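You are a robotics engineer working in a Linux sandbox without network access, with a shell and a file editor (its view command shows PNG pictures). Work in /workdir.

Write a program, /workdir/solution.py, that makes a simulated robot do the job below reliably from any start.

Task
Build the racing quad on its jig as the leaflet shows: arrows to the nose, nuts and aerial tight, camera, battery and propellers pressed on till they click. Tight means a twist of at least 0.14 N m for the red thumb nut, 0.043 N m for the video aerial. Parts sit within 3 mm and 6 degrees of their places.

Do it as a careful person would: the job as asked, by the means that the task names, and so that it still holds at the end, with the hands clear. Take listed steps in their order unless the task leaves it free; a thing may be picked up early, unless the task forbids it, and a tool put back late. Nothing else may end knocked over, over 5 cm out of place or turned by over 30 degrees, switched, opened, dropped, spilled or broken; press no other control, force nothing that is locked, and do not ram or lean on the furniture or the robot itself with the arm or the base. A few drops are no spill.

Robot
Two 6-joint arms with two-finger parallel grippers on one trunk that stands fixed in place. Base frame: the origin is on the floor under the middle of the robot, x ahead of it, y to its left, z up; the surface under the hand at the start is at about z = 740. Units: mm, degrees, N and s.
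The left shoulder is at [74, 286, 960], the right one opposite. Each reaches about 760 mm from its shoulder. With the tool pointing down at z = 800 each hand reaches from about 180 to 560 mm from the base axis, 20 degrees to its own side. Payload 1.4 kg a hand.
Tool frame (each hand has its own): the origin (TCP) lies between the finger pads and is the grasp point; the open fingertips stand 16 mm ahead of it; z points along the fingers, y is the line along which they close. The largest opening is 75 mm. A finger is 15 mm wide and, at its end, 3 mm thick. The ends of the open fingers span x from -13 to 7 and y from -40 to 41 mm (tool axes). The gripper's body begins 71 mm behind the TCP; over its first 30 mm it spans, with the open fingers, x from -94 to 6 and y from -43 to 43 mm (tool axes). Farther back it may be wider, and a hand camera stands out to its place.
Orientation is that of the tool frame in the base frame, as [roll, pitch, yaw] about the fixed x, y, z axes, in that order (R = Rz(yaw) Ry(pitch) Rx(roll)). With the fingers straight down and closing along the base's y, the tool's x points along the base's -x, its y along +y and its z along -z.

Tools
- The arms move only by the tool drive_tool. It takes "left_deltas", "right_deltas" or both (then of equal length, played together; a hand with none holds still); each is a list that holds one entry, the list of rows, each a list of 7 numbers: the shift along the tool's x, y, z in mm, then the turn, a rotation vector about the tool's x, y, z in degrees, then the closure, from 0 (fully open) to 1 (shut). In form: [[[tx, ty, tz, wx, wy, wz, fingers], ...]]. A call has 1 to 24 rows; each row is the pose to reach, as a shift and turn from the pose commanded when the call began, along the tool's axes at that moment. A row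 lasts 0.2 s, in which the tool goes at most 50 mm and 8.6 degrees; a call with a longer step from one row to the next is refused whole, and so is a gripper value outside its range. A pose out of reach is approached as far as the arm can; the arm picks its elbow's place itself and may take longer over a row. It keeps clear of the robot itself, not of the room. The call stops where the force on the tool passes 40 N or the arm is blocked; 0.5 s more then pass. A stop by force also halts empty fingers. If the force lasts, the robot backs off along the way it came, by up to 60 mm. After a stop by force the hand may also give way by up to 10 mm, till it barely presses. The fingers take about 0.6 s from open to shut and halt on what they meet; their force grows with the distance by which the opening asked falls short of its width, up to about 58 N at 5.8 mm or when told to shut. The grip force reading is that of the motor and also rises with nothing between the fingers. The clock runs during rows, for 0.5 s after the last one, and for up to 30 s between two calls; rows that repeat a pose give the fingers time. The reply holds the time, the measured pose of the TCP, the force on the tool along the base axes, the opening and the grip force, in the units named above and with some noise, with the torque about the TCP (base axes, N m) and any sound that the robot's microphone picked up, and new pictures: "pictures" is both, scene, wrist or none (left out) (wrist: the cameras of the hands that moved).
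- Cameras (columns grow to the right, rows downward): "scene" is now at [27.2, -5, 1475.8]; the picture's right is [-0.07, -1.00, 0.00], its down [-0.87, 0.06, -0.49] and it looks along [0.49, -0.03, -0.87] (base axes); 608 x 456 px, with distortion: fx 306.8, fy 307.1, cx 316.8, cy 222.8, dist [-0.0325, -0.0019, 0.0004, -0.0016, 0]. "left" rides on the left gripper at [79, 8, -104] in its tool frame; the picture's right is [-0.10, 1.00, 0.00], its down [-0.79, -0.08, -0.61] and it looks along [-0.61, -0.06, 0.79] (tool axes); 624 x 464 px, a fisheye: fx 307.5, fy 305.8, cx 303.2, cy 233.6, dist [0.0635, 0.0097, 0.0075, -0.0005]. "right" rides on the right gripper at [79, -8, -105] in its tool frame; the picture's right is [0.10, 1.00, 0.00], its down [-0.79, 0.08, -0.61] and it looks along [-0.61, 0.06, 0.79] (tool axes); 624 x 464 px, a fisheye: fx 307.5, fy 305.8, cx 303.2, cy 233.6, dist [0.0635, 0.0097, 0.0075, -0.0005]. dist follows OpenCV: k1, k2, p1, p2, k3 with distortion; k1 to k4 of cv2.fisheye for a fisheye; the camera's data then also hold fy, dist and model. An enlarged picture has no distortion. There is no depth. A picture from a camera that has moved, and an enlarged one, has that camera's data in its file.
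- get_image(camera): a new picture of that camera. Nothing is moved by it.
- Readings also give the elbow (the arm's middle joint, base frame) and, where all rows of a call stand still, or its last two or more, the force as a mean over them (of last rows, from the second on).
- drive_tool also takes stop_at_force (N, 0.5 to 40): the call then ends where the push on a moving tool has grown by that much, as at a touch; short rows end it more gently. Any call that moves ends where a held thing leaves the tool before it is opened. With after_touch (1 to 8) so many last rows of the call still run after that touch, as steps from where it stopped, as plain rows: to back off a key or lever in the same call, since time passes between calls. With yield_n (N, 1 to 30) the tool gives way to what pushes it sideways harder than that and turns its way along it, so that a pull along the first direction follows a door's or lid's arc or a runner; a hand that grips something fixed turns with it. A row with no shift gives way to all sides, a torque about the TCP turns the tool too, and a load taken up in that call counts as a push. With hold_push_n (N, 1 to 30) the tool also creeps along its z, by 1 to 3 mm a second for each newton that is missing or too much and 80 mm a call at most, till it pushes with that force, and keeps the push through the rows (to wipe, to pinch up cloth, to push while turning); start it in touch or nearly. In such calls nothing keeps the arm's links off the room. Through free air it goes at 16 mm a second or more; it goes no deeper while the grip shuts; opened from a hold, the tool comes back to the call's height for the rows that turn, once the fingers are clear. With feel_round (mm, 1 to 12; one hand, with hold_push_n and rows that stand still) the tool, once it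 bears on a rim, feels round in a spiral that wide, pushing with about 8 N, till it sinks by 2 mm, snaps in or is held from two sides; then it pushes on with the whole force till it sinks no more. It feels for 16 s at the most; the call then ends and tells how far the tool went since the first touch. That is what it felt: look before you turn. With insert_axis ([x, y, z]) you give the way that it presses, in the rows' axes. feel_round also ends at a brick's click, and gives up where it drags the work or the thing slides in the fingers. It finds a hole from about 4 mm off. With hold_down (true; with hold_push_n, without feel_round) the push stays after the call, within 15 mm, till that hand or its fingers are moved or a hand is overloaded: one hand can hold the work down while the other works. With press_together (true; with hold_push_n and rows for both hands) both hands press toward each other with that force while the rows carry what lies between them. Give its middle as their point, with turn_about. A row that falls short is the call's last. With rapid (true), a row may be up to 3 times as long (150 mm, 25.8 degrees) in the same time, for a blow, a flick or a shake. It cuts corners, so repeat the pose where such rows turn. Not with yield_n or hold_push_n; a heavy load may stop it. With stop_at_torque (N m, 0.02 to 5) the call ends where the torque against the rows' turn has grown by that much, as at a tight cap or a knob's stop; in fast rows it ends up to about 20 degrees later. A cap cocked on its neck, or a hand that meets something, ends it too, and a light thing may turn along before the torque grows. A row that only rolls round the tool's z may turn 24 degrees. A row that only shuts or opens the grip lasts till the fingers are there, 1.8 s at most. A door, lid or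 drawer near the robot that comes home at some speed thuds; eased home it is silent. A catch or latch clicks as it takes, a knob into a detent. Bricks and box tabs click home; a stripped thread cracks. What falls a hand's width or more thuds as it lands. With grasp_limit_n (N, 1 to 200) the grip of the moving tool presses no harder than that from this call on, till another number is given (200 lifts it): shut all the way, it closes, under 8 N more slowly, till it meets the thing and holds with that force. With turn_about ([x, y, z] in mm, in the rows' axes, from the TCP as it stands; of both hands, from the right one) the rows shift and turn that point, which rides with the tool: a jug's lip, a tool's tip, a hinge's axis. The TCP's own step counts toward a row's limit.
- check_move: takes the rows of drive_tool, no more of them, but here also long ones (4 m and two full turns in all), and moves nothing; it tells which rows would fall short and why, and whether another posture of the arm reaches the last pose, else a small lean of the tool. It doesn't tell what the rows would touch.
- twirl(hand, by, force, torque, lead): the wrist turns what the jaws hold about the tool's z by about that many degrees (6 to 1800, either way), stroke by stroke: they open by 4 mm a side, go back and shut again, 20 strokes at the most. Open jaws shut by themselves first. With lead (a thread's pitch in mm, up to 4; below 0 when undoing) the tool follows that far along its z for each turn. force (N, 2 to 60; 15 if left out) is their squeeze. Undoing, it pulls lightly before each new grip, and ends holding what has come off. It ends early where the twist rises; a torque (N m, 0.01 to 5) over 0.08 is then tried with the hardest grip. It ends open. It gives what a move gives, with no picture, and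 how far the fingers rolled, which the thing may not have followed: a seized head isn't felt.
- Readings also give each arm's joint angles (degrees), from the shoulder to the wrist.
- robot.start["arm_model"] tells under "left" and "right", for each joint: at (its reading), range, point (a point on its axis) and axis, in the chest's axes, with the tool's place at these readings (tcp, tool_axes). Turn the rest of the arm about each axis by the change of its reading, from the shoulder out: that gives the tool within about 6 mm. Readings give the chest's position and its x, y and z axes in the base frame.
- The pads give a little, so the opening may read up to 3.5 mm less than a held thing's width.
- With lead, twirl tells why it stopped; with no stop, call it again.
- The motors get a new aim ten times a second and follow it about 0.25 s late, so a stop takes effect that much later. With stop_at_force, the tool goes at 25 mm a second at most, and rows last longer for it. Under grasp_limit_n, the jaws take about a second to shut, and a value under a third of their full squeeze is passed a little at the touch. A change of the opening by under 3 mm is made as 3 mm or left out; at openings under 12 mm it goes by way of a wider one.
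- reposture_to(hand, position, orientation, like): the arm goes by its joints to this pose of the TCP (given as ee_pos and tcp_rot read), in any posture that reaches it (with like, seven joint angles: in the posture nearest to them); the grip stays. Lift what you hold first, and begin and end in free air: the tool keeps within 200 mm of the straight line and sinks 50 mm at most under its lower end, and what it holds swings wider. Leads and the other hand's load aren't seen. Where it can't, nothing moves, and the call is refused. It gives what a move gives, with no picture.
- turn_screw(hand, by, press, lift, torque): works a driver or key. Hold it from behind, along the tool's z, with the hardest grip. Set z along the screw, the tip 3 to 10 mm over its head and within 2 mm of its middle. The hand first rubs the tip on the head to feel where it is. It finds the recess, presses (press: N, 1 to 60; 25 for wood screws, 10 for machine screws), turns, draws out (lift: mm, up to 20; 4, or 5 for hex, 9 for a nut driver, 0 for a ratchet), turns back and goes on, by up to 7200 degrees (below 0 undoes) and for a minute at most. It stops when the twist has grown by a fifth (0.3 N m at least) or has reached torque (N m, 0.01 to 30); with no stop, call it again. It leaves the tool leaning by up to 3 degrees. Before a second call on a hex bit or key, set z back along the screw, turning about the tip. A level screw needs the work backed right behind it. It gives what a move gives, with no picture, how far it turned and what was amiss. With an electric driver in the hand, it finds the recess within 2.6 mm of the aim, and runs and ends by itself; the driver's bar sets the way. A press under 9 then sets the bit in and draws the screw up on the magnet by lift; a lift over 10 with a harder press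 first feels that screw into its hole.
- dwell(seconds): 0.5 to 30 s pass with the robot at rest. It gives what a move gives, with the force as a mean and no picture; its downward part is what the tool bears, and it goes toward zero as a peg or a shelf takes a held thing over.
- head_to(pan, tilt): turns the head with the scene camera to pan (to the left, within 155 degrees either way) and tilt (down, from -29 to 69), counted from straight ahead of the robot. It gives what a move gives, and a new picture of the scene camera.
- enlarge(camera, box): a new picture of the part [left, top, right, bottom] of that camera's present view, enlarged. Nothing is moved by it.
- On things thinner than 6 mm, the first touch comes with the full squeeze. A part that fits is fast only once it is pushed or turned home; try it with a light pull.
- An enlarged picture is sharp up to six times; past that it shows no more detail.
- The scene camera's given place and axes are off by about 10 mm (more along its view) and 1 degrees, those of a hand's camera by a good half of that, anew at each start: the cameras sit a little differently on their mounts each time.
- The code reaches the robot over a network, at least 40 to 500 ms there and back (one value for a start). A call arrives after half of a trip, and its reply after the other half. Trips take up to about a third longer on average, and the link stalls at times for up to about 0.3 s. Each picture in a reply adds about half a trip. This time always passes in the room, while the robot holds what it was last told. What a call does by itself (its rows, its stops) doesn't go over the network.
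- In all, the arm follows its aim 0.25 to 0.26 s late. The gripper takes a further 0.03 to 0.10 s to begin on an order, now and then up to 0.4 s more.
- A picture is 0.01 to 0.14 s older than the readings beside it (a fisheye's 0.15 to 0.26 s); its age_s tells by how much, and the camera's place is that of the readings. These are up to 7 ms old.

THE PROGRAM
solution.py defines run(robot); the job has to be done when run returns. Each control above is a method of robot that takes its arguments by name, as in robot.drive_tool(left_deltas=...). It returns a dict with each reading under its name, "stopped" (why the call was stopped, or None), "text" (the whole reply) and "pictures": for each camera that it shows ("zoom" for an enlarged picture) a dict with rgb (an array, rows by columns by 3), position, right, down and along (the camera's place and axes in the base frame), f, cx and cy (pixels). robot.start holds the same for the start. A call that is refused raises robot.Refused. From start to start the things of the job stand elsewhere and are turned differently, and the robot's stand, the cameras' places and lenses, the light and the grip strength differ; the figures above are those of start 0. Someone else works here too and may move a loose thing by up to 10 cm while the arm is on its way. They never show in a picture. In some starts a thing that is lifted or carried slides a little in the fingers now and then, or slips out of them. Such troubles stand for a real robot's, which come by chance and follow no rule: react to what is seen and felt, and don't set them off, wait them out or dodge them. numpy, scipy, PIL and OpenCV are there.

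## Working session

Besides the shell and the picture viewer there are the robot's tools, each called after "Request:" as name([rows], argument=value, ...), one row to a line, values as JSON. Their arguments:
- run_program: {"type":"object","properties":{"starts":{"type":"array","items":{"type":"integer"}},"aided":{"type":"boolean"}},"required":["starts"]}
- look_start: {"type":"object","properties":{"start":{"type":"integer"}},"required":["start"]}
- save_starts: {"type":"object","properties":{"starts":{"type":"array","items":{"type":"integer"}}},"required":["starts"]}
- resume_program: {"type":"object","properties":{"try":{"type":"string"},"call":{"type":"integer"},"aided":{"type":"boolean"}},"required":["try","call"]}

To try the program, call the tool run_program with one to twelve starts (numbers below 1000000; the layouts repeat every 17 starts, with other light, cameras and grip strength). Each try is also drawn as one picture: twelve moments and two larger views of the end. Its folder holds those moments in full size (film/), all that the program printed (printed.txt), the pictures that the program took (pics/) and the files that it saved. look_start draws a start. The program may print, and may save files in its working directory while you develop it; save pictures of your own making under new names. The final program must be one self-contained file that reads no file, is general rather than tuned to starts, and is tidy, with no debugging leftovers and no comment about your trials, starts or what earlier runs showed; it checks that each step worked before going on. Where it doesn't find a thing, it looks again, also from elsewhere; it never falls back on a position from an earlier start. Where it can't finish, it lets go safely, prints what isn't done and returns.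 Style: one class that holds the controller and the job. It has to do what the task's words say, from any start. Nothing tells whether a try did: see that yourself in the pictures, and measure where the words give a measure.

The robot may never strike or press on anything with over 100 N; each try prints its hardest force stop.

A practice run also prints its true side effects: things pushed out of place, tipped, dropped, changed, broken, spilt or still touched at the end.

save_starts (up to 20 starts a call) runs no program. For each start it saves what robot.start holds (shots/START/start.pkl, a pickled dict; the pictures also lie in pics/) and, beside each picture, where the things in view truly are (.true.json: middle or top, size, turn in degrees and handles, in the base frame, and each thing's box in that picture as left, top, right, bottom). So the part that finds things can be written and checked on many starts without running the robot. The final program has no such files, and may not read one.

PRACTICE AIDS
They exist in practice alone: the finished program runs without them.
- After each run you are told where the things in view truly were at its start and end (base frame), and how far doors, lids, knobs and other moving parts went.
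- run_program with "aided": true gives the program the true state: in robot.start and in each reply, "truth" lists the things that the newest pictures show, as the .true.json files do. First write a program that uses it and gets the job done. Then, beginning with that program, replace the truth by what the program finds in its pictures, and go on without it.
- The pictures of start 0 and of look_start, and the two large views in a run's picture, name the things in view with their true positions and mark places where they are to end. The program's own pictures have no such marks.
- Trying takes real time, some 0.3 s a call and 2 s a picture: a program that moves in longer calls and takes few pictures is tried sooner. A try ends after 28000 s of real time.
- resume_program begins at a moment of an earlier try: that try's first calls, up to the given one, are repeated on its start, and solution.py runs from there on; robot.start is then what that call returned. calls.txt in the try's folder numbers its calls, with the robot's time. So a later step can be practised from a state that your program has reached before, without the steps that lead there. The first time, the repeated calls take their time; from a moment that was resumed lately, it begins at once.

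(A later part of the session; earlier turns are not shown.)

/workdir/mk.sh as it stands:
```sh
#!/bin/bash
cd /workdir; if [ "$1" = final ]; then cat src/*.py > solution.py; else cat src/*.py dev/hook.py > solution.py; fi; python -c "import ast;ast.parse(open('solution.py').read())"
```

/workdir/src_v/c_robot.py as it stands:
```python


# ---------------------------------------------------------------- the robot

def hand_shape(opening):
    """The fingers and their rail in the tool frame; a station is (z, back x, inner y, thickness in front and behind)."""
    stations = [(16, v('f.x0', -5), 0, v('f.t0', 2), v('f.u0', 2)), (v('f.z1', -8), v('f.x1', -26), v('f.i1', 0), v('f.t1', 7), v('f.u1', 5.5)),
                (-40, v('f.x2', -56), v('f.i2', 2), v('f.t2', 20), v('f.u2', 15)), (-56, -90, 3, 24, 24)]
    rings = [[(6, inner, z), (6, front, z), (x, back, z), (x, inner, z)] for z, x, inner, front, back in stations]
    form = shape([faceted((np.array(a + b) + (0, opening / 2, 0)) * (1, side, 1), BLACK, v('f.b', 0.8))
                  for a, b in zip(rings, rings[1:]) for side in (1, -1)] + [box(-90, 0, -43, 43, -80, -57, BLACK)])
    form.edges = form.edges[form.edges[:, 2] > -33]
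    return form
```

```bash
cd /workdir && cat src/d_vision.py src/e_arm.py src/a_geometry.py src/c_robot.py
```

```text
# ---------------------------------------------------------------- fitting models to pictures
# A body is a shape with a pose T, and what is believed of that pose: a mean (prior) and a
# covariance (spread) of the six-number step from it.  A view is a picture whose camera is such a body;
# its riders are bodies that move with the camera.

OPPONENT = np.array([[0.3, 0.3, 0.3], [0.707, -0.707, 0], [0.408, 0.408, -0.816]])
SEEN = 0.28  # the least share of a thing's edges that shows where the thing is


def spread_of(xy, z, tilt, yaw):
    return np.diag(np.square([xy, xy, z, tilt, tilt, yaw]))


def level_spread(T, xy, z, tilt, yaw):
    """A spread along the room's axes, for a pose T in any attitude."""
    axes = np.kron(np.eye(2), T[:3, :3])
    return axes.T @ spread_of(xy, z, tilt, yaw) @ axes


def spread_within(T, sizes):
    """The spread of a pose T that wanders by these sizes along and about the axes it is given in."""
    lever = np.radians(np.cross(np.eye(3), T[:3, 3])).T
    axes = np.kron(np.eye(2), T[:3, :3].T) @ np.block([[np.eye(3), lever], [0 * lever, np.eye(3)]])
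    return axes @ np.diag(np.square(sizes)) @ axes.T


def body(name, form, T, spread=None):
    return Record(name=name, form=form, T=T, prior=T, spread=spread, score=0.0, seen=0, sought=0, loose=False)


def settle(thing, T, spread):
    thing.T, thing.prior, thing.spread = T, T, spread


def tone(rgb):
    """Colours as brightness and two hues, in which a change of light is only an offset."""
    return (np.log(np.asarray(rgb, np.float32) + 10) @ OPPONENT.T).astype(np.float32)


def camera_pose(picture):
    return pose(picture["position"], np.array([picture["right"], picture["down"], picture["along"]]).T)


def make_view(picture, T=None, spread=None):
    rgb = picture["rgb"].astype(np.float32)
    view = body("view", None, camera_pose(picture) if T is None else T, spread)
    view.f, view.centre, view.size = picture["f"], np.array([picture["cx"], picture["cy"]]), np.array(rgb.shape[1::-1])
    view.riders = []
    view.rgb, view.tones = cv2.GaussianBlur(rgb, (0, 0), 0.6), tone(cv2.GaussianBlur(rgb, (0, 0), 1.0))
    return view


def pixels(view, points):
    local = carry(inverse(view.T), points)
    return view.centre + view.f * local[..., :2] / np.maximum(local[..., 2:], 1e-3)


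def sight_lines(view, uv):
    xy = (np.asarray(uv, float) - view.centre) / view.f
    return unit(np.concatenate([xy, np.ones_like(xy[..., :1])], -1)) @ view.T[:3, :3].T


def on_plane(view, uv, z):
    rays = sight_lines(view, uv)
    return view.T[:3, 3] + rays * (z - view.T[2, 3]) / np.minimum(rays[..., 2:], -1e-3)


def in_frame(view, uv, margin=0):
    return ((uv >= margin) & (uv <= view.size - 1 - margin)).all(-1)


def reach_for(view, thing, length):
    """So many mm at the thing, as a reach in pixels."""
    return int(np.clip(length * view.f / norm(thing.T[:3, 3] - view.T[:3, 3]), 5, 40))


def read_pixels(image, uv):
    uv = uv.astype(np.float32)
    grid = uv.reshape(len(uv), -1, 2)
    found = cv2.remap(image, grid, None, cv2.INTER_LINEAR, borderMode=cv2.BORDER_REPLICATE)
    return found.reshape(*uv.shape[:-1], *image.shape[2:])


def trace(scene, eye, rays):
    """What the rays meet among the bodies or on the table: depth, shaded colour and which body."""
    depth = (TABLE_Z - eye[2]) / np.minimum(rays[:, 2], -1e-3)
    colour, owner = np.tile(np.array(TABLE_BLUE, float), (len(rays), 1)), np.full(len(rays), -1)
    for k, thing in enumerate(scene):
        back = inverse(thing.T)
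        local_eye, local_rays = carry(back, eye), rays @ back[:3, :3].T
        offset = thing.form.middle - local_eye
        near = np.nonzero(offset @ offset - (local_rays @ offset) ** 2 < thing.form.radius ** 2)[0]
        if len(near):
            d, c, n = cast(thing.form, local_eye, local_rays[near])
            first = (d < depth[near]) | (np.isfinite(d) & (owner[near] < 0))
            shade = 0.58 + 0.42 * (n[first] @ thing.T[2, :3]).clip(-0.6, 1)
            depth[near[first]], colour[near[first]], owner[near[first]] = d[first], c[first] * shade[:, None], k
    return depth, colour, owner


def visible_edges(view, thing, scene, most=400):
    """Samples of the body's edges that should show in the view, with the tones on their two sides."""
    eye = view.T[:3, 3]
    edge = edge_points(thing.form, carry(inverse(thing.T), eye))
    index = np.nonzero(edge.usable & in_frame(view, pixels(view, carry(thing.T, edge.points)), 4))[0]
    if len(index) > 3 * most:
        index = index[np.linspace(0, len(index) - 1, 3 * most).astype(int)]
    points, across = carry(thing.T, edge.points[index]), edge.across[index] @ thing.T[:3, :3].T
    distance = norm(points - eye)
    gap = np.maximum(1.5 * distance / view.f, 0.35 + 0.45 * edge.bevel[index])
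    sides = np.vstack([points - across * gap[:, None], points + across * gap[:, None]])
    for rider, T in view.riders:
        rider.T = view.T @ T
    scene = [thing] + [other for other in scene + [rider for rider, _ in view.riders] if other is not thing]
    depth, colour, owner = trace(scene, eye, unit(sides - eye))
    depth, tones, owner = depth.reshape(2, -1) - distance, tone(colour).reshape(2, -1, 3), owner.reshape(2, -1)
    slack = 4 * gap + 0.5 + edge.bulge[index] * np.sqrt(gap)
    at_edge = (owner == 0) & (np.abs(depth) < slack)
    keep = np.where(edge.outline[index], at_edge[0] & (depth[1] > -4 * gap - 0.5), at_edge[0] & at_edge[1])
    keep &= norm(tones[1] - tones[0]) > 0.16
    keep = np.nonzero(keep)[0]
    if len(keep) > most:
        keep = keep[np.linspace(0, len(keep) - 1, most).astype(int)]
    index, points = index[keep], points[keep]
    uv = pixels(view, points)
    tangent = unit(pixels(view, points + 0.1 * edge.tangent[index] @ thing.T[:3, :3].T) - uv)
    normal = tangent[:, ::-1] * (1, -1)
    normal *= np.sign(dot(normal, pixels(view, points + 0.1 * across[keep]) - uv))[:, None]
    return Record(view=view, thing=thing, index=index, points=edge.points[index], normal=normal,
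                  inner=tones[0, keep], outer=tones[1, keep], outline=edge.outline[index])


def likeness(seen, expected):
    """From 0 to 1: how well steps of tone across an edge agree with the expected ones; shading may add to these."""
    shading = np.clip(seen[..., :1] - expected[..., :1], -0.35, 0.35)
    expected = expected + shading * np.float32([1, 0, 0])
    square = np.maximum(dot(expected, expected), 0.04)
    share = dot(seen, expected) / square
    miss = np.sqrt(np.maximum(dot(seen, seen) / square - share ** 2, 0))
    return np.clip(np.minimum(1.6 * share, 1) - 0.9 * miss / np.maximum(share, 0.6), 0, 1)


def find_edges(samples, reach):
    """Looks across each sampled edge, up to reach pixels either way, for its place in the picture."""
    view, normal = samples.view, samples.normal
    uv = pixels(view, carry(samples.thing.T, samples.points))
    offsets = np.arange(-reach - 3, reach + 4)
    line = uv[:, None] + offsets[:, None] * normal[:, None]
    beside = 1.2 * normal[:, None, ::-1] * (1, -1)
    tones = read_pixels(view.tones, line)
    rgb = sum(read_pixels(view.rgb, line + k * beside) for k in (-1, 0, 1)) / 3
    match = likeness(tones[:, 4:] - tones[:, :-4], (samples.outer - samples.inner)[:, None])[:, 1:-1]
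    slope = norm(rgb[:, 2:] - rgb[:, :-2])[:, 1:-1]
    before, here, after = slope[:, :-2], slope[:, 1:-1], slope[:, 2:]
    peak = (here >= before) & (here > after)
    merit = match * peak * (0.5 + 0.5 * here / (here.max(1, keepdims=True) + 1e-6))
    best = (merit * (1 - 0.5 * (offsets[3:-3] / (reach + 1)) ** 2)).argmax(1)
    pick = np.arange(len(uv)), best
    fine = 0.5 * (before - after)[pick] / np.minimum((before + after - 2 * here)[pick], -1e-6)
    samples.found = uv + normal * (offsets[3:-3][best] + fine.clip(-0.5, 0.5))[:, None]
    samples.match = match[pick] * peak[pick] * in_frame(view, samples.found, 2)
    samples.weight = samples.match * np.minimum(here[pick] / 20, 1) * np.where(samples.outline, 1, 0.5)


def misses(samples):
    """How far, in pixels, the found edges lie from the model's, and how that changes with the
    steps of the body and of the camera."""
    view, thing, normal = samples.view, samples.thing, samples.normal
    relative = inverse(view.T) @ thing.T
    local = carry(relative, samples.points)
    xy = local[:, :2] / local[:, 2:]
    pull = np.c_[normal, -dot(normal, xy)] * view.f / local[:, 2:]
    pull_body = pull @ relative[:3, :3]
    return (dot(samples.found - view.centre - view.f * xy, normal),
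            np.c_[pull_body, np.radians(np.cross(samples.points, pull_body))],
            -np.c_[pull, np.radians(np.cross(local, pull))])


def fit(views, things, scene, reach=12, most=400):
    """Moves the things and cameras that have a spread till the models lie on the pictures' edges.
    Each gets its remaining covariance as .doubt; each thing is told how many of its edge
    samples were .sought and .seen, and their ratio as .score."""
    free = [b for b in (*views, *things) if b.spread is not None]
    slot = {id(b): np.arange(6 * k, 6 * k + 6) for k, b in enumerate(free)}
    reaches = [r for r in (40, 24, 14, 8) if r < reach] + [5, 3, 3]
    for k, reach in enumerate([int(reach)] + reaches):
        if k in (0, len(reaches) - 2):
            sets = [visible_edges(view, thing, scene, most) for view in views for thing in things]
            sets = [s for s in sets if len(s.points) > 3]
        for samples in sets:
            find_edges(samples, reach)
        for softness in (0.8 * reach, 0.45 * reach, 0.25 * reach):
            H, g = np.zeros((6 * len(free),) * 2), np.zeros(6 * len(free))
            for b in free:
                info = np.linalg.inv(b.spread)
                H[np.ix_(slot[id(b)], slot[id(b)])] = info
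                g[slot[id(b)]] = -info @ step_of(inverse(b.prior) @ b.T)
            for samples in sets:
                miss, by_body, by_camera = misses(samples)
                weight = samples.weight / (1 + (miss / softness) ** 2) ** 2 / (0.5 + softness) ** 2
                movers = [(b, J) for b, J in ((samples.thing, by_body), (samples.view, by_camera)) if id(b) in slot]
                if movers:
                    where, J = np.concatenate([slot[id(b)] for b, _ in movers]), np.hstack([J for _, J in movers])
                    H[np.ix_(where, where)] += J.T @ (J * weight[:, None])
                    g[where] += J.T @ (miss * weight)
            steps = np.linalg.solve(H, g)
            for b in free:
                b.T = b.T @ pose_of(steps[slot[id(b)]])
    doubt = np.linalg.inv(H)
    for b in free:
        b.doubt = doubt[np.ix_(slot[id(b)], slot[id(b)])]
    for thing in things:
        mine = [s for s in sets if s.thing is thing]
        hits = np.concatenate([(s.match > 0.25) & (np.abs(misses(s)[0]) < 1.5) for s in mine] or [[]])
        thing.seen, thing.sought, thing.score = hits.sum(), len(hits), hits.sum() / max(len(hits), 1)
    return sets


def best_shift(sets, reach, stride):
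    """The shift in the picture that lays the sampled edges best on it, and how well they then agree."""
    view = sets[0].view
    uv = np.vstack([pixels(view, carry(s.thing.T, s.points)) for s in sets])
    normal, expected = np.vstack([s.normal for s in sets]), np.vstack([s.outer - s.inner for s in sets])
    keep = np.linspace(0, len(uv) - 1, min(len(uv), 160)).astype(int)
    span = np.arange(-(reach // stride), reach // stride + 1) * stride
    shifts = np.stack(np.meshgrid(span, span), -1).reshape(-1, 2)
    places, gap = uv[keep, None] + shifts, normal[keep, None] * (1.2 + 0.6 * stride)
    steps = read_pixels(view.tones, places + gap) - read_pixels(view.tones, places - gap)
    agreement = likeness(steps, expected[keep, None]).mean(0)
    return shifts[agreement.argmax()], agreement.max()


def swing(view, point, shift):
    """The turn about the camera that moves a point by a shift in the picture."""
    uv = pixels(view, point)
    axis = np.cross(sight_lines(view, uv), sight_lines(view, uv + shift))
    return pose(view.T[:3, 3]) @ pose(rotation=Rotation.from_rotvec(axis).as_matrix()) @ pose(-view.T[:3, 3])


def lock_on(view, things, scene, reach):
    """Turns the camera, by up to reach pixels, to where the things' edges lie best on the picture."""
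    sets = [s for s in (visible_edges(view, thing, scene, 120) for thing in things) if len(s.points) > 3]
    start, tried = view.T, []
    for roll in (0, -2, 2, -4, 4)[:1 + 2 * (reach // 40)] if sets else ():
        view.T = start @ flat(0, 0, 0, roll)
        shift, merit = best_shift(sets, reach, 2 + reach // 40)
        tried.append((merit, inverse(swing(view, view.T[:3, 3] + 200 * sight_lines(view, view.size / 2), shift)) @ view.T))
    view.T = max(tried, key=lambda trial: trial[0], default=(0, start))[1]


def share_found(things):
    return sum(thing.seen for thing in things) / max(1.0, sum(thing.sought for thing in things))


def find_bearings(view, things, reach):
    """Fits the camera and the things in view from several starts and keeps the likeliest fit; tells if that was good."""
    trials = []
    for swing_reach, edge_reach in (reach, max(10, reach // 4)), (0, 18), (min(2 * reach + 20, 160), 20):
        camera, copies = copy(view), [copy(thing) for thing in things]
        if swing_reach:
            lock_on(camera, copies, copies, swing_reach)
        fit([camera], copies, copies, edge_reach, 250)
        change = step_of(inverse(view.prior) @ camera.T)
        surprise = np.sqrt(change @ np.linalg.solve(view.spread, change))
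        trials.append((share_found(copies) - 0.02 * max(0, surprise - 5), camera, copies))
        if trials[-1][0] > 0.68:
            break
    merit, camera, copies = max(trials, key=lambda trial: trial[0])
    if merit < SEEN:
        return False
    for original, fitted in zip([view, *things], [camera, *copies]):
        vars(original).update(vars(fitted))
    return True


def seek(view, thing, scene, spread, tries):
    """A copy of the thing, fitted from several starts within a spread, in a view that is taken as true."""
    camera, trials = copy(view), []
    camera.spread, scene = None, [other for other in scene if other is not thing]
    for k, draw in enumerate(np.random.default_rng(1).normal(size=(tries, 6))):
        trial = body(thing.name, thing.form, thing.prior, spread)
        trial.T = thing.prior @ pose_of(np.linalg.cholesky(spread) @ draw * (k > 0))
        fit([camera], [trial], scene, reach_for(view, thing, 2.5 + min(k, 1)), 300)
        trials.append(trial)
    most = max(trial.sought for trial in trials)
    return max(trials, key=lambda trial: trial.seen / max(trial.sought, 0.7 * most, 1))


# ---------------------------------------------------------------- an arm's joints and their errors
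# A posture is (bearing, shoulder, elbow, wrist, side lean, roll); these functions take stacks of them too.

SIDES = {"left": 1, "right": -1}
UPPER_ARM, FOREARM, FOREARM_KINK = 264.0, np.hypot(245, 60), np.arctan2(60, 245)
WRIST_IN_TOOL = np.array([-44.0, 0, -166.3])
LOWEST = np.array([-120, -40, 27, -84, -75, -114.0])
HIGHEST = np.array([120, 100, 155, 84, 75, 114.0])
DOWN = np.diag([-1.0, 1, -1])


def shoulder_of(side):
    return np.array([60.0, 300.0 * SIDES[side], 960.0])


def level_axes(bearing):
    """The level directions away from the shoulder and across that."""
    out = np.stack([np.cos(bearing), np.sin(bearing), 0 * bearing], -1)
    return out, np.cross(UP, out)


def links_of(side, posture):
    """The tool's pose, and the middles of some balls that cover the elbow, the forearm and the wrist."""
    bearing, shoulder, elbow, wrist, lean, roll = np.radians(np.moveaxis(posture, -1, 0))[..., None]
    out, across = level_axes(bearing[..., 0])
    elbow_at = shoulder_of(side) + 20 * out + UPPER_ARM * (np.sin(shoulder) * out + np.cos(shoulder) * UP)
    slope = shoulder + elbow - FOREARM_KINK
    wrist_at = elbow_at + FOREARM * (np.sin(slope) * out + np.cos(slope) * UP)
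    pitch = np.pi - shoulder - elbow - wrist
    down, ahead = np.sin(pitch) * out - np.cos(pitch) * UP, np.cos(pitch) * out + np.sin(pitch) * UP
    beside = np.cos(lean) * across - np.sin(lean) * down
    T = np.zeros((*bearing.shape[:-1], 4, 4))
    T[..., :3, :3] = np.stack([-np.cos(roll) * ahead - np.sin(roll) * beside, np.cos(roll) * beside - np.sin(roll) * ahead,
                               np.cos(lean) * down + np.sin(lean) * across], -1)
    T[..., :3, 3], T[..., 3, 3] = wrist_at + 74 * down - T[..., :3, :3] @ WRIST_IN_TOOL, 1
    return T, np.stack([elbow_at, (elbow_at + wrist_at) / 2, wrist_at, wrist_at + 74 * down + 50 * ahead], -2)


def posture_of(side, T):
    """The posture with the tool at T; out of reach, the elbow comes out straight."""
    R = T[..., :3, :3]
    point = T[..., :3, 3] + R @ WRIST_IN_TOOL - shoulder_of(side)
    bearing = np.arctan2(point[..., 1], point[..., 0])
    out, across = level_axes(bearing)
    pitch = np.arctan2(dot(R[..., 2], out), -R[..., 2, 2])
    ahead = out * np.cos(pitch)[..., None] + UP * np.sin(pitch)[..., None]
    far, high = norm(point[..., :2]) - 20 - 74 * np.sin(pitch), point[..., 2] + 74 * np.cos(pitch)
    bend = np.arccos(np.clip((far ** 2 + high ** 2 - UPPER_ARM ** 2 - FOREARM ** 2) / (2 * UPPER_ARM * FOREARM), -1, 1))
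    shoulder = np.arctan2(far, high) - np.arctan2(FOREARM * np.sin(bend), UPPER_ARM + FOREARM * np.cos(bend))
    elbow = bend + FOREARM_KINK
    return np.degrees(np.stack([bearing, shoulder, elbow, np.pi - pitch - shoulder - elbow,
                                np.arcsin(np.clip(dot(R[..., 2], across), -1, 1)),
                                np.arctan2(-dot(R[..., 1], ahead), -dot(R[..., 0], ahead))], -1))


# The errors of an arm's readings, with their likely sizes: where the arm stands, the joints' zeros,
# their sag under the arm's weight, their play near the last look, and the hand's seat on the wrist.
STAND, ZEROS, SAG, PLAY, SEAT = (slice(6 * k, 6 * k + 6) for k in range(5))
ERROR_SIZES = np.array([8, 8, 4, 0.3, 0.3, 1, 1.5, 1.5, 1.5, 1.5, 1.5, 1.5, 0.2, 1, 1, 1, 1, 0.3,
                        0.2, 0.15, 0.15, 0.2, 0.25, 0.3, 0.5, 0.5, 0.5, 0.4, 0.4, 0.3])


def likeness_of_postures(a, b):
    return 0.85 * np.exp(-norm(a - b) / 40)


def joint_errors(arm, errors, posture):
    bearing, shoulder, elbow, wrist, lean, roll = np.radians(np.moveaxis(posture, -1, 0))
    forearm = np.sin(shoulder + elbow - FOREARM_KINK)
    loads = np.stack([bearing, np.sin(shoulder) + 0.6 * forearm - 1, forearm - 1, np.sin(shoulder + elbow + wrist),
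                      np.sin(lean), np.sin(roll)], -1)
    near = np.minimum(likeness_of_postures(posture, arm.last_look) / 0.85, 1)[..., None]
    return errors[ZEROS] + errors[SAG] * loads + errors[PLAY] * near


def stand_error(arm, errors):
    return pose(shoulder_of(arm.side)) @ pose_of(errors[STAND]) @ pose(-shoulder_of(arm.side))


def true_tool(arm, read, errors):
    posture = posture_of(arm.side, read)
    return stand_error(arm, errors) @ links_of(arm.side, posture + joint_errors(arm, errors, posture))[0] @ pose_of(errors[SEAT])


def true_camera(arm, read, errors):
    return true_tool(arm, read, errors) @ arm.mount


def posture_for(arm, T):
    """The posture to command so that the tool truly gets to T."""
    posture = posture_of(arm.side, inverse(stand_error(arm, arm.errors)) @ T @ inverse(pose_of(arm.errors[SEAT])))
    return posture - joint_errors(arm, arm.errors, posture - joint_errors(arm, arm.errors, posture))


def command_for(arm, T):
    return links_of(arm.side, posture_for(arm, T))[0]


def expect_camera(arm, read):
    """Carries what is known of the errors over to a new look; gives the camera's likely pose and spread."""
    posture = posture_of(arm.side, read)
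    kept = np.ones(len(ERROR_SIZES))
    kept[PLAY] = likeness_of_postures(posture, arm.last_look)
    arm.errors, arm.last_look = arm.errors * kept, posture
    arm.doubt = arm.doubt * np.outer(kept, kept) + np.diag((1 - kept ** 2) * ERROR_SIZES ** 2)
    T = true_camera(arm, read, arm.errors)
    nudged = arm.errors + 0.01 * np.eye(len(ERROR_SIZES))
    arm.effects = np.array([step_of(inverse(T) @ true_camera(arm, read, e)) for e in nudged]).T / 0.01
    return T, arm.effects @ arm.doubt @ arm.effects.T + spread_of(0.05, 0.05, 0.02, 0.02)


def learn_errors(arm, view):
    """Takes the fitted pose of the camera into the arm's errors."""
    gain = arm.doubt @ arm.effects.T @ np.linalg.inv(view.spread)
    arm.errors = arm.errors + gain @ step_of(inverse(view.prior) @ view.T)
    arm.doubt = arm.doubt - gain @ (view.spread - view.doubt) @ gain.T
"""Builds the racing quad on its jig.

Every part is known as a small solid model.  The head camera finds the parts; the hand
cameras fit the models to the edges in their pictures, which tells where a part lies, how
it sits in the fingers and where its seat is.  The same fits keep correcting the arms'
readings.  Lengths are in mm, angles in degrees, poses are 4 x 4 matrices.
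"""
from copy import copy
from types import SimpleNamespace as Record

import cv2
import numpy as np
from scipy.spatial import ConvexHull
from scipy.spatial.transform import Rotation

cv2.setNumThreads(1)

# ---------------------------------------------------------------- poses

UP = np.array([0.0, 0.0, 1.0])
TABLE_Z = 740.0


def turn(axes, degrees):
    return Rotation.from_euler(axes, degrees, degrees=True).as_matrix()


def pose(position=(0, 0, 0), rotation=np.eye(3)):
    T = np.eye(4)
    T[:3, :3], T[:3, 3] = rotation, position
    return T


def flat(x, y, z, yaw=0.0):
    return pose((x, y, z), turn("z", yaw))


def inverse(T):
    return pose(-T[:3, :3].T @ T[:3, 3], T[:3, :3].T)


def carry(T, points):
    return np.asarray(points, float) @ T[:3, :3].T + T[:3, 3]


def shifted(T, shift):
    return pose(shift) @ T


def raised(T, height):
    return shifted(T, (0, 0, height))


def step_of(T):
    """A pose as six numbers: its shift and its rotation vector."""
    return np.r_[T[:3, 3], Rotation.from_matrix(T[:3, :3]).as_rotvec(degrees=True)]


def pose_of(step):
    return pose(step[:3], Rotation.from_rotvec(step[3:], degrees=True).as_matrix())


def yaw_of(T):
    return np.degrees(np.arctan2(T[1, 0], T[0, 0]))


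def tilt_of(T):
    return np.degrees(np.arccos(np.clip(T[2, 2], -1, 1)))


def wrap(angle, period=360.0):
    return (angle + period / 2) % period - period / 2


def norm(v):
    return np.linalg.norm(v, axis=-1)


def unit(v):
    return v / np.maximum(norm(v), 1e-9)[..., None]


def dot(a, b):
    return (a * b).sum(-1)



# ---------------------------------------------------------------- the robot's hand

# A finger's sections in the tool frame: z, back x, inner y, and the thickness in front and behind.
FINGER = np.array([(16, -6.2, 0, 2.7, 2.2), (-9.3, -27.1, 0.2, 7.1, 7.1), (-40, -56, 2.5, 19.4, 17.7), (-56, -90, 3, 24, 24)])


def hand_shape(opening):
    """The fingers and their rail."""
    rings = [[(6, inner, z), (6, front, z), (x, back, z), (x, inner, z)] for z, x, inner, front, back in FINGER]
    form = shape([faceted((np.array(a + b) + (0, opening / 2, 0)) * (1, side, 1), BLACK, 0.8)
                  for a, b in zip(rings, rings[1:]) for side in (1, -1)] + [box(-90, 0, -43, 43, -80, -57, BLACK)])
    form.edges = form.edges[form.edges[:, 2] > -33]
    return form
```

```bash
cd /workdir && ./mk.sh && timeout 500 python dev/fake.py 4 2>&1 | tail -5; cat sm.sh; cat lq.sh
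```

```text
4 calls 461 rows 4347 35.26293468475342
#!/bin/bash
# sm.sh RUNPREFIX : one-line story per run
for r in /workdir/runs/$1*/; do python - $r <<'P'
import sys,re
out=[];sh=lambda n:''.join(w[:2] for w in n.split())
for l in open(sys.argv[1]+'log.txt'):
    if l.startswith('MOVE'): call=l.split()[-1]
    elif l.startswith(' pick'): m=re.match(r' pick (.*) (left|right) cost (\S+) (\w+)',l);out.append(f"{sh(m[1])}{m[2][0].upper()}{'>'*(m[4]!='final')}@{call}")
    elif 'is_on False' in l: out[-1]+='x'
    elif l.startswith('TROUBLE'): out.append('['+l[8:].strip()+']')
    elif l.startswith('SURVEY') and len(out): out.append('{'+re.sub(r' +',' ',l[7:].strip())+'}')
    elif 'Error' in l or l.startswith('END'): out.append('!!'+l.strip()[:150])
    elif 'heard' in l and out: out[-1]+='('+l.split('heard:')[1].split()[0]+')'
    if 'SLID' in l:
        v=[float(x) for x in re.findall(r'-?\d+\.\d*',l.split('grip')[-1])]
        if max(map(abs,v[:3]))>2 or max(map(abs,v[3:]))>4: out[-1]+='~'
print(sys.argv[1].split('/')[-2],' '.join(out))
P
done
#!/bin/bash
# lq.sh run from_regex [n] : log without plain drive lines
sed -n "/${2:-.}/,\$p" /workdir/runs/$1/log.txt | grep -v "^  File\|^    " | sed 's/  */ /g; s/\[ /[/g; s/ \]/]/g; s/ drive / /; s/ *$//; s/ f[0-9]* [0-9.]*s tip//' | grep -v "^ [0-9]* [lr] n[0-9]* \[.* g [0-9.]*$\|grasp_limit.* g [0-9.]*$\|^ miss" | cut -c1-${W:-170} | head -${3:-60}
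```

Request:
run_program(starts=[2,7,9,13])

```text
start 2: the program ran to its end; ended at 70 s after 41 calls; force stops 0; side effects: none; picture: runs/027_start2/film.png
truly, at the start (base frame, mm): bottom plate middle [313.0, -135.0, 782.0], turned -90.0 degrees; green motor arm middle [314.0, 187.0, 755.0], turned 100.0 degrees; green motor arm middle [443.0, 321.0, 755.0], turned 98.0 degrees; purple motor arm middle [374.0, 274.0, 755.0], turned 90.0 degrees; purple motor arm middle [472.0, 311.0, 755.0], turned 90.0 degrees; red speed controller board middle [350.0, -19.0, 746.0], turned -171.0 degrees; blue flight controller board middle [517.0, -94.0, 746.0], turned 144.0 degrees; yellow video transmitter board middle [297.0, 51.0, 746.0], turned 58.0 degrees; top plate middle [398.0, -134.0, 759.0], turned -90.0 degrees; spacer sleeve middle [565.0, -64.0, 767.0], turned -90.0 degrees; spacer sleeve middle [565.0, -119.0, 767.0], turned -90.0 degrees; green push-on propeller middle [473.0, 451.0, 745.0], turned -96.0 degrees; green push-on propeller middle [329.0, 355.0, 745.0], turned -157.0 degrees; purple push-on propeller middle [389.0, 485.0, 745.0], turned -103.0 degrees; purple push-on propeller middle [318.0, 512.0, 745.0], turned 52.0 degrees; red thumb nut middle [476.0, -218.0, 747.0], turned -81.0 degrees
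truly, at the end (base frame, mm): bottom plate middle [313.0, -135.0, 782.0], turned -90.0 degrees; green motor arm middle [314.0, 187.0, 755.0], turned 100.0 degrees; green motor arm middle [443.0, 321.0, 755.0], turned 98.0 degrees; purple motor arm middle [374.0, 274.0, 755.0], turned 90.0 degrees; purple motor arm middle [472.0, 311.0, 755.0], turned 90.0 degrees; red speed controller board middle [350.0, -19.0, 746.0], turned -171.0 degrees; blue flight controller board middle [517.0, -94.0, 746.0], turned 144.0 degrees; yellow video transmitter board middle [297.0, 51.0, 746.0], turned 58.0 degrees; top plate middle [398.0, -134.0, 759.0], turned -90.0 degrees; spacer sleeve middle [565.0, -64.0, 767.0], turned -90.0 degrees; spacer sleeve middle [565.0, -119.0, 767.0], turned -90.0 degrees; green push-on propeller middle [473.0, 451.0, 745.0], turned -96.0 degrees; green push-on propeller middle [329.0, 355.0, 745.0], turned -157.0 degrees; purple push-on propeller middle [389.0, 485.0, 745.0], turned -103.0 degrees; purple push-on propeller middle [318.0, 512.0, 745.0], turned 52.0 degrees; red thumb nut middle [476.0, -218.0, 747.0], turned -81.0 degrees

start 7: the program ran to its end; ended at 67 s after 41 calls; force stops 0; side effects: none; picture: runs/027_start7/film.png
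truly, at the start (base frame, mm): bottom plate middle [344.0, -408.0, 768.0], turned 127.0 degrees; green motor arm middle [252.0, 175.0, 755.0], turned 98.0 degrees; green motor arm middle [382.0, 206.0, 755.0], turned 86.0 degrees; purple motor arm middle [333.0, 230.0, 755.0], turned 59.0 degrees; purple motor arm middle [431.0, 175.0, 755.0], turned 97.0 degrees; red speed controller board middle [234.0, -165.0, 747.0], turned -135.0 degrees; blue flight controller board middle [420.0, -323.0, 746.0], turned 115.0 degrees; yellow video transmitter board middle [476.0, -186.0, 746.0], turned 70.0 degrees; top plate middle [362.0, -240.0, 759.0], turned -90.0 degrees; spacer sleeve middle [529.0, -170.0, 767.0], turned -90.0 degrees; spacer sleeve middle [529.0, -225.0, 767.0], turned -90.0 degrees; green push-on propeller middle [508.0, 385.0, 745.0], turned -33.0 degrees; green push-on propeller middle [313.0, 354.0, 745.0], turned -105.0 degrees; purple push-on propeller middle [404.0, 359.0, 745.0], turned -101.0 degrees; purple push-on propeller middle [284.0, 396.0, 745.0], turned -87.0 degrees; red thumb nut middle [298.0, -3.0, 747.0], turned 87.0 degrees
truly, at the end (base frame, mm): bottom plate middle [344.0, -408.0, 768.0], turned 127.0 degrees; green motor arm middle [252.0, 175.0, 755.0], turned 98.0 degrees; green motor arm middle [382.0, 206.0, 755.0], turned 86.0 degrees; purple motor arm middle [333.0, 230.0, 755.0], turned 59.0 degrees; purple motor arm middle [431.0, 175.0, 755.0], turned 97.0 degrees; red speed controller board middle [234.0, -165.0, 747.0], turned -135.0 degrees; blue flight controller board middle [420.0, -323.0, 746.0], turned 115.0 degrees; yellow video transmitter board middle [476.0, -186.0, 746.0], turned 70.0 degrees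; top plate middle [362.0, -240.0, 759.0], turned -90.0 degrees; spacer sleeve middle [529.0, -170.0, 767.0], turned -90.0 degrees; spacer sleeve middle [529.0, -225.0, 767.0], turned -90.0 degrees; green push-on propeller middle [475.0, 339.0, 745.0], turned -34.0 degrees; green push-on propeller middle [313.0, 354.0, 745.0], turned -105.0 degrees; purple push-on propeller middle [404.0, 359.0, 745.0], turned -101.0 degrees; purple push-on propeller middle [284.0, 396.0, 745.0], turned -87.0 degrees; red thumb nut middle [298.0, -3.0, 747.0], turned 87.0 degrees

start 9: the program ran to its end; ended at 87 s after 57 calls; force stops 0; side effects: none; picture: runs/027_start9/film.png
truly, at the start (base frame, mm): bottom plate middle [242.0, -206.0, 782.0], turned -90.0 degrees; green motor arm middle [217.0, 253.0, 755.0], turned 89.0 degrees; green motor arm middle [306.0, 203.0, 755.0], turned 77.0 degrees; purple motor arm middle [224.0, 4.0, 755.0], turned 173.0 degrees; purple motor arm middle [401.0, 240.0, 755.0], turned 90.0 degrees; red speed controller board middle [392.0, -265.0, 746.0], turned -58.0 degrees; blue flight controller board middle [325.0, -344.0, 746.0], turned 56.0 degrees; yellow video transmitter board middle [199.0, -86.0, 746.0], turned 31.0 degrees; top plate middle [327.0, -205.0, 759.0], turned -90.0 degrees; spacer sleeve middle [494.0, -135.0, 767.0], turned -90.0 degrees; spacer sleeve middle [494.0, -190.0, 767.0], turned -90.0 degrees; green push-on propeller middle [367.0, 386.0, 745.0], turned -96.0 degrees; green push-on propeller middle [247.0, 113.0, 745.0], turned 117.0 degrees; purple push-on propeller middle [348.0, 361.0, 745.0], turned -103.0 degrees; purple push-on propeller middle [299.0, 442.0, 745.0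], turned -162.0 degrees; red thumb nut middle [265.0, -367.0, 747.0], turned 29.0 degrees
truly, at the end (base frame, mm): bottom plate middle [242.0, -206.0, 782.0], turned -90.0 degrees; green motor arm middle [217.0, 253.0, 755.0], turned 89.0 degrees; green motor arm middle [306.0, 203.0, 755.0], turned 77.0 degrees; purple motor arm middle [224.0, 4.0, 755.0], turned 173.0 degrees; purple motor arm middle [401.0, 240.0, 755.0], turned 90.0 degrees; red speed controller board middle [392.0, -265.0, 746.0], turned -58.0 degrees; blue flight controller board middle [325.0, -344.0, 746.0], turned 56.0 degrees; yellow video transmitter board middle [228.0, -78.0, 746.0], turned 30.0 degrees; top plate middle [327.0, -205.0, 759.0], turned -90.0 degrees; spacer sleeve middle [494.0, -135.0, 767.0], turned -90.0 degrees; spacer sleeve middle [494.0, -190.0, 767.0], turned -90.0 degrees; green push-on propeller middle [393.0, 376.0, 747.0], turned -105.0 degrees; green push-on propeller middle [247.0, 113.0, 745.0], turned 117.0 degrees; purple push-on propeller middle [348.0, 361.0, 745.0], turned -103.0 degrees; purple push-on propeller middle [299.0, 442.0, 745.0], turned -162.0 degrees; red thumb nut middle [265.0, -367.0, 747.0], turned 29.0 degrees

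start 13: the program ran to its end; ended at 103 s after 74 calls; force stops 0; side effects: none; picture: runs/027_start13/film.png
truly, at the start (base frame, mm): bottom plate middle [430.0, -400.0, 778.0], turned 40.0 degrees; green motor arm middle [336.0, -26.0, 755.0], turned 31.0 degrees; green motor arm middle [450.0, 169.0, 755.0], turned 99.0 degrees; purple motor arm middle [387.0, 205.0, 755.0], turned 90.0 degrees; purple motor arm middle [488.0, 225.0, 755.0], turned 89.0 degrees; red speed controller board middle [586.0, -369.0, 746.0], turned -34.0 degrees; blue flight controller board middle [507.0, -184.0, 746.0], turned -10.0 degrees; yellow video transmitter board middle [364.0, -102.0, 746.0], turned 151.0 degrees; top plate middle [433.0, -240.0, 759.0], turned -90.0 degrees; spacer sleeve middle [600.0, -170.0, 767.0], turned -90.0 degrees; spacer sleeve middle [600.0, -225.0, 767.0], turned -90.0 degrees; green push-on propeller middle [588.0, 327.0, 745.0], turned -32.0 degrees; green push-on propeller middle [415.0, 364.0, 745.0], turned -90.0 degrees; purple push-on propeller middle [435.0, 375.0, 745.0], turned -96.0 degrees; purple push-on propeller middle [340.0, 327.0, 745.0], turned -84.0 degrees; red thumb nut middle [281.0, -384.0, 747.0], turned 68.0 degrees
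truly, at the end (base frame, mm): bottom plate middle [430.0, -400.0, 778.0], turned 40.0 degrees; green motor arm middle [336.0, -26.0, 755.0], turned 31.0 degrees; green motor arm middle [450.0, 169.0, 755.0], turned 99.0 degrees; purple motor arm middle [387.0, 205.0, 755.0], turned 90.0 degrees; purple motor arm middle [488.0, 225.0, 755.0], turned 89.0 degrees; red speed controller board middle [548.0, -332.0, 746.0], turned -35.0 degrees; blue flight controller board middle [507.0, -184.0, 746.0], turned -10.0 degrees; yellow video transmitter board middle [364.0, -102.0, 746.0], turned 151.0 degrees; top plate middle [433.0, -240.0, 759.0], turned -90.0 degrees; spacer sleeve middle [600.0, -170.0, 767.0], turned -90.0 degrees; spacer sleeve middle [600.0, -225.0, 767.0], turned -90.0 degrees; green push-on propeller middle [558.0, 329.0, 745.0], turned -34.0 degrees; green push-on propeller middle [408.0, 403.0, 745.0], turned -91.0 degrees; purple push-on propeller middle [435.0, 375.0, 745.0], turned -96.0 degrees; purple push-on propeller middle [340.0, 327.0, 745.0], turned -84.0 degrees; red thumb nut middle [281.0, -384.0, 747.0], turned 68.0 degrees
```

```bash
cd /workdir && for r in runs/027*; do echo $r; grep "DRAG\|SURVEY\|not \|stopped" $r/log.txt | sed 's/  */ /g' | cut -c1-200; done
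```

```text
runs/027_start13
SURVEY gone [] new n 22
DRAG red board [ 590.4 -359.7 740. ] 6.5268318911779195 [-53.6 45. 0. ] [ 0.6 -0.1 -0.8] [-0.6 0.6 -0.5]
SURVEY gone [] new rebo[ 553 -324 740] n 22
DRAG green propeller [591.3 336. 740. ] 3.274324046038899 [-42. 0. 0.] [ 0.3 0.1 -1. ] [0.9 0.2 0.3]
SURVEY gone [] new grpr[561 338 740] n 22
DRAG green propeller [418.7 373. 740. ] 1.5000010009712799 [-21. 36.4 0. ] [ 0. 0. -1.] [1. 0.3 0. ]
SURVEY gone [] new grpr[411 411 740] n 22
runs/027_start2
SURVEY gone [] new n 23
DRAG camera [527.4 516.3 749.6] 19.302298451299162 [-12.2 -68.9 0. ] [ 0.4 0.4 -0.9] [0.6 0.6 0.5]
SURVEY gone [] new ca[524 448 750]t90 n 23
runs/027_start7
SURVEY gone [] new n 23
DRAG green propeller [504.8 377.7 740. ] 5.6718430958799795 [-21. -36.4 0. ] [ 0.4 0.4 -0.9] [0.6 0.6 0.5]
SURVEY gone [] new grpr[473 332 740] n 23
runs/027_start9
SURVEY gone [] new n 23
DRAG yellow board [201.7 -85. 740. ] 2.2679808856341657 [39.5 14.4 0. ] [-0.4 -0.2 -0.9] [-0.8 0.5 0.3]
SURVEY gone [] new yebo[231 -77 740] n 23
DRAG green propeller [372.1 384.9 740. ] 1.500000791907808 [ 32.2 -27. 0. ] [ 0. 0. -1.] [1. 0.3 0. ]
SURVEY gone [] new n 22
```

```bash
cd /workdir && cat > dev/t26.py <<'E'
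import glob,re,collections,numpy as np,sys
H=collections.defaultdict(list);S=collections.defaultdict(list)
sh=lambda n:''.join(w[:2] for w in n.split())
for f in sorted(glob.glob('runs/01[5-9]*/log.txt')+glob.glob('runs/02*/log.txt')):
    name=None
    for l in open(f):
        if l.startswith(' pick'): name=re.match(r' pick (.*) (left|right)',l)[1]
        elif l.startswith(' is_on True'): H[name].append(float(re.findall(r'-?\d+\.\d*',l)[2]))
        elif 'LOOK' in l and 'grip' in l and name:
            m=re.findall(sh(name)+r'(\d+)',l)
            if m: S[name].append(max(map(int,m)))
for k in H: print(k,np.round(np.percentile(H[k],[0,25,50,75,100]),1),len(H[k]),'score',np.percentile(S[k] or [0],[0,5,25,50]).round())
E
python dev/t26.py; cat ed; sed -n 1,200p dev/fake.py | head -60
```

```text
bottom plate [-0.3 -0.1  0.   0.2  0.5] 7 score [16. 54. 57. 71.]
purple arm [-0.1  0.4  0.6  1.7  2.3] 14 score [53. 55. 70. 75.]
green arm [0.1 0.5 0.8 1.2 2.5] 14 score [49. 58. 62. 70.]
red board [-0.6 -0.6 -0.3  0.   0.5] 7 score [21. 22. 44. 51.]
blue board [-1.2 -0.7 -0.2 -0.   0.8] 6 score [39. 39. 47. 50.]
yellow board [-1.1 -0.6 -0.4 -0.   0.3] 6 score [39. 40. 44. 46.]
camera [1.4 2.  3.  5.  5.8] 6 score [33. 39. 50. 61.]
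sleeve [-0.2  0.   0.4  0.8  1.3] 6 score [42. 43. 54. 62.]
top plate [0.1 0.2 0.2 0.2 0.3] 2 score [70. 70. 70. 71.]
nut [4.2 4.3 4.4 4.6 4.7] 2 score [46. 46. 46. 48.]
aerial [2.9 3.  3.1 3.2 3.3] 2 score [59. 60. 63. 67.]
green propeller [1.6 1.6 1.6 1.6 1.6] 1 score [62. 63. 66. 69.]
battery [0.8 0.8 0.8 0.8 0.8] 1 score [51. 51. 52. 63.]
#!/bin/bash
cd /workdir; python -c "import sys;exec(open('dev/ed.py').read());exec(sys.stdin.read())" && ./mk.sh
# dry run: survey from a recorded log, then an ideal robot with blank looks
exec(open('/workdir/solution.py').read())
class Fake:
    class Refused(Exception): pass
    def __init__(s,n):
        s.L=pickle.load(open(f'/workdir/runs/009_start{n}/log.pkl','rb'));s.start=s.L[0];s.k=3
        s.T={h:pose(s.start[h+'_ee_pos'],turn('xyz',s.start[h+'_tcp_rot'])) for h in SIDES};s.o={h:75 for h in SIDES};s.rows=0
    def reply(s):
        r=dict(stopped=None,text='heard: snap')
        for h in SIDES: r.update({h+'_ee_pos':s.T[h][:3,3]+(0,0,3),h+'_tcp_rot':Rotation.from_matrix(s.T[h][:3,:3]).as_euler('xyz',degrees=True),h+'_opening':s.o[h],h+'_wrist_force':np.zeros(3),h+'_grasp_force':0,h+'_ft_torque':[0,0,0]})
        return r
    def drive_tool(s,**k):
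        for h in SIDES:
            if h+'_deltas' in k:
                R=np.array(k[h+'_deltas'][0]);P=[np.eye(4)]+[pose_of(r[:6]) for r in R];d=np.array([step_of(inverse(a)@b) for a,b in zip(P,P[1:])]);s.rows+=len(R)
                assert norm(d[:,:3]).max()<=50*(3 if k.get('rapid') else 1) and norm(d[:,3:]).max()<=8.6*(3 if k.get('rapid') else 1) and len(R)<=24,d
                s.T[h]=s.T[h]@P[-1];s.o[h]=75*(1-R[-1,6]) if R[-1,6]<1 else s.width
        return s.reply()
    def head_to(s,**k): return s.L[2]
    def enlarge(s,camera,box):
        if camera=='scene': s.k+=1;return s.L[min(s.k-1,len(s.L)-3)]
        return s.L[-2 if camera=='left' else -1]
class Dry(Dev):
    def look(self,arm,points,*a,**k):
        for t in self.scene:t.score=1
    def pick(self,move,*a,**k): self.robot.r.width=move.grasp.width;super().pick(move,*a,**k)
    def stroke(self,*a,**k): return super().stroke(*a,**k)[0],(np.random.rand()>.8)*3
    def survey(self,*a,**k):
        self.robot.r.k=3
        if not self.scene: super().survey(*a,**k)
os.chdir('/tmp');open('log.txt','w');CFG['until']=99
for n in map(int,sys.argv[1:]):
    f=Fake(n);b=Dry(Spy(f));t0=time.time()
    try:b.run()
    except Trouble as e: print(e)
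    except SystemExit: pass
    print(n,'calls',b.robot.n,'rows',f.rows,time.time()-t0)
```

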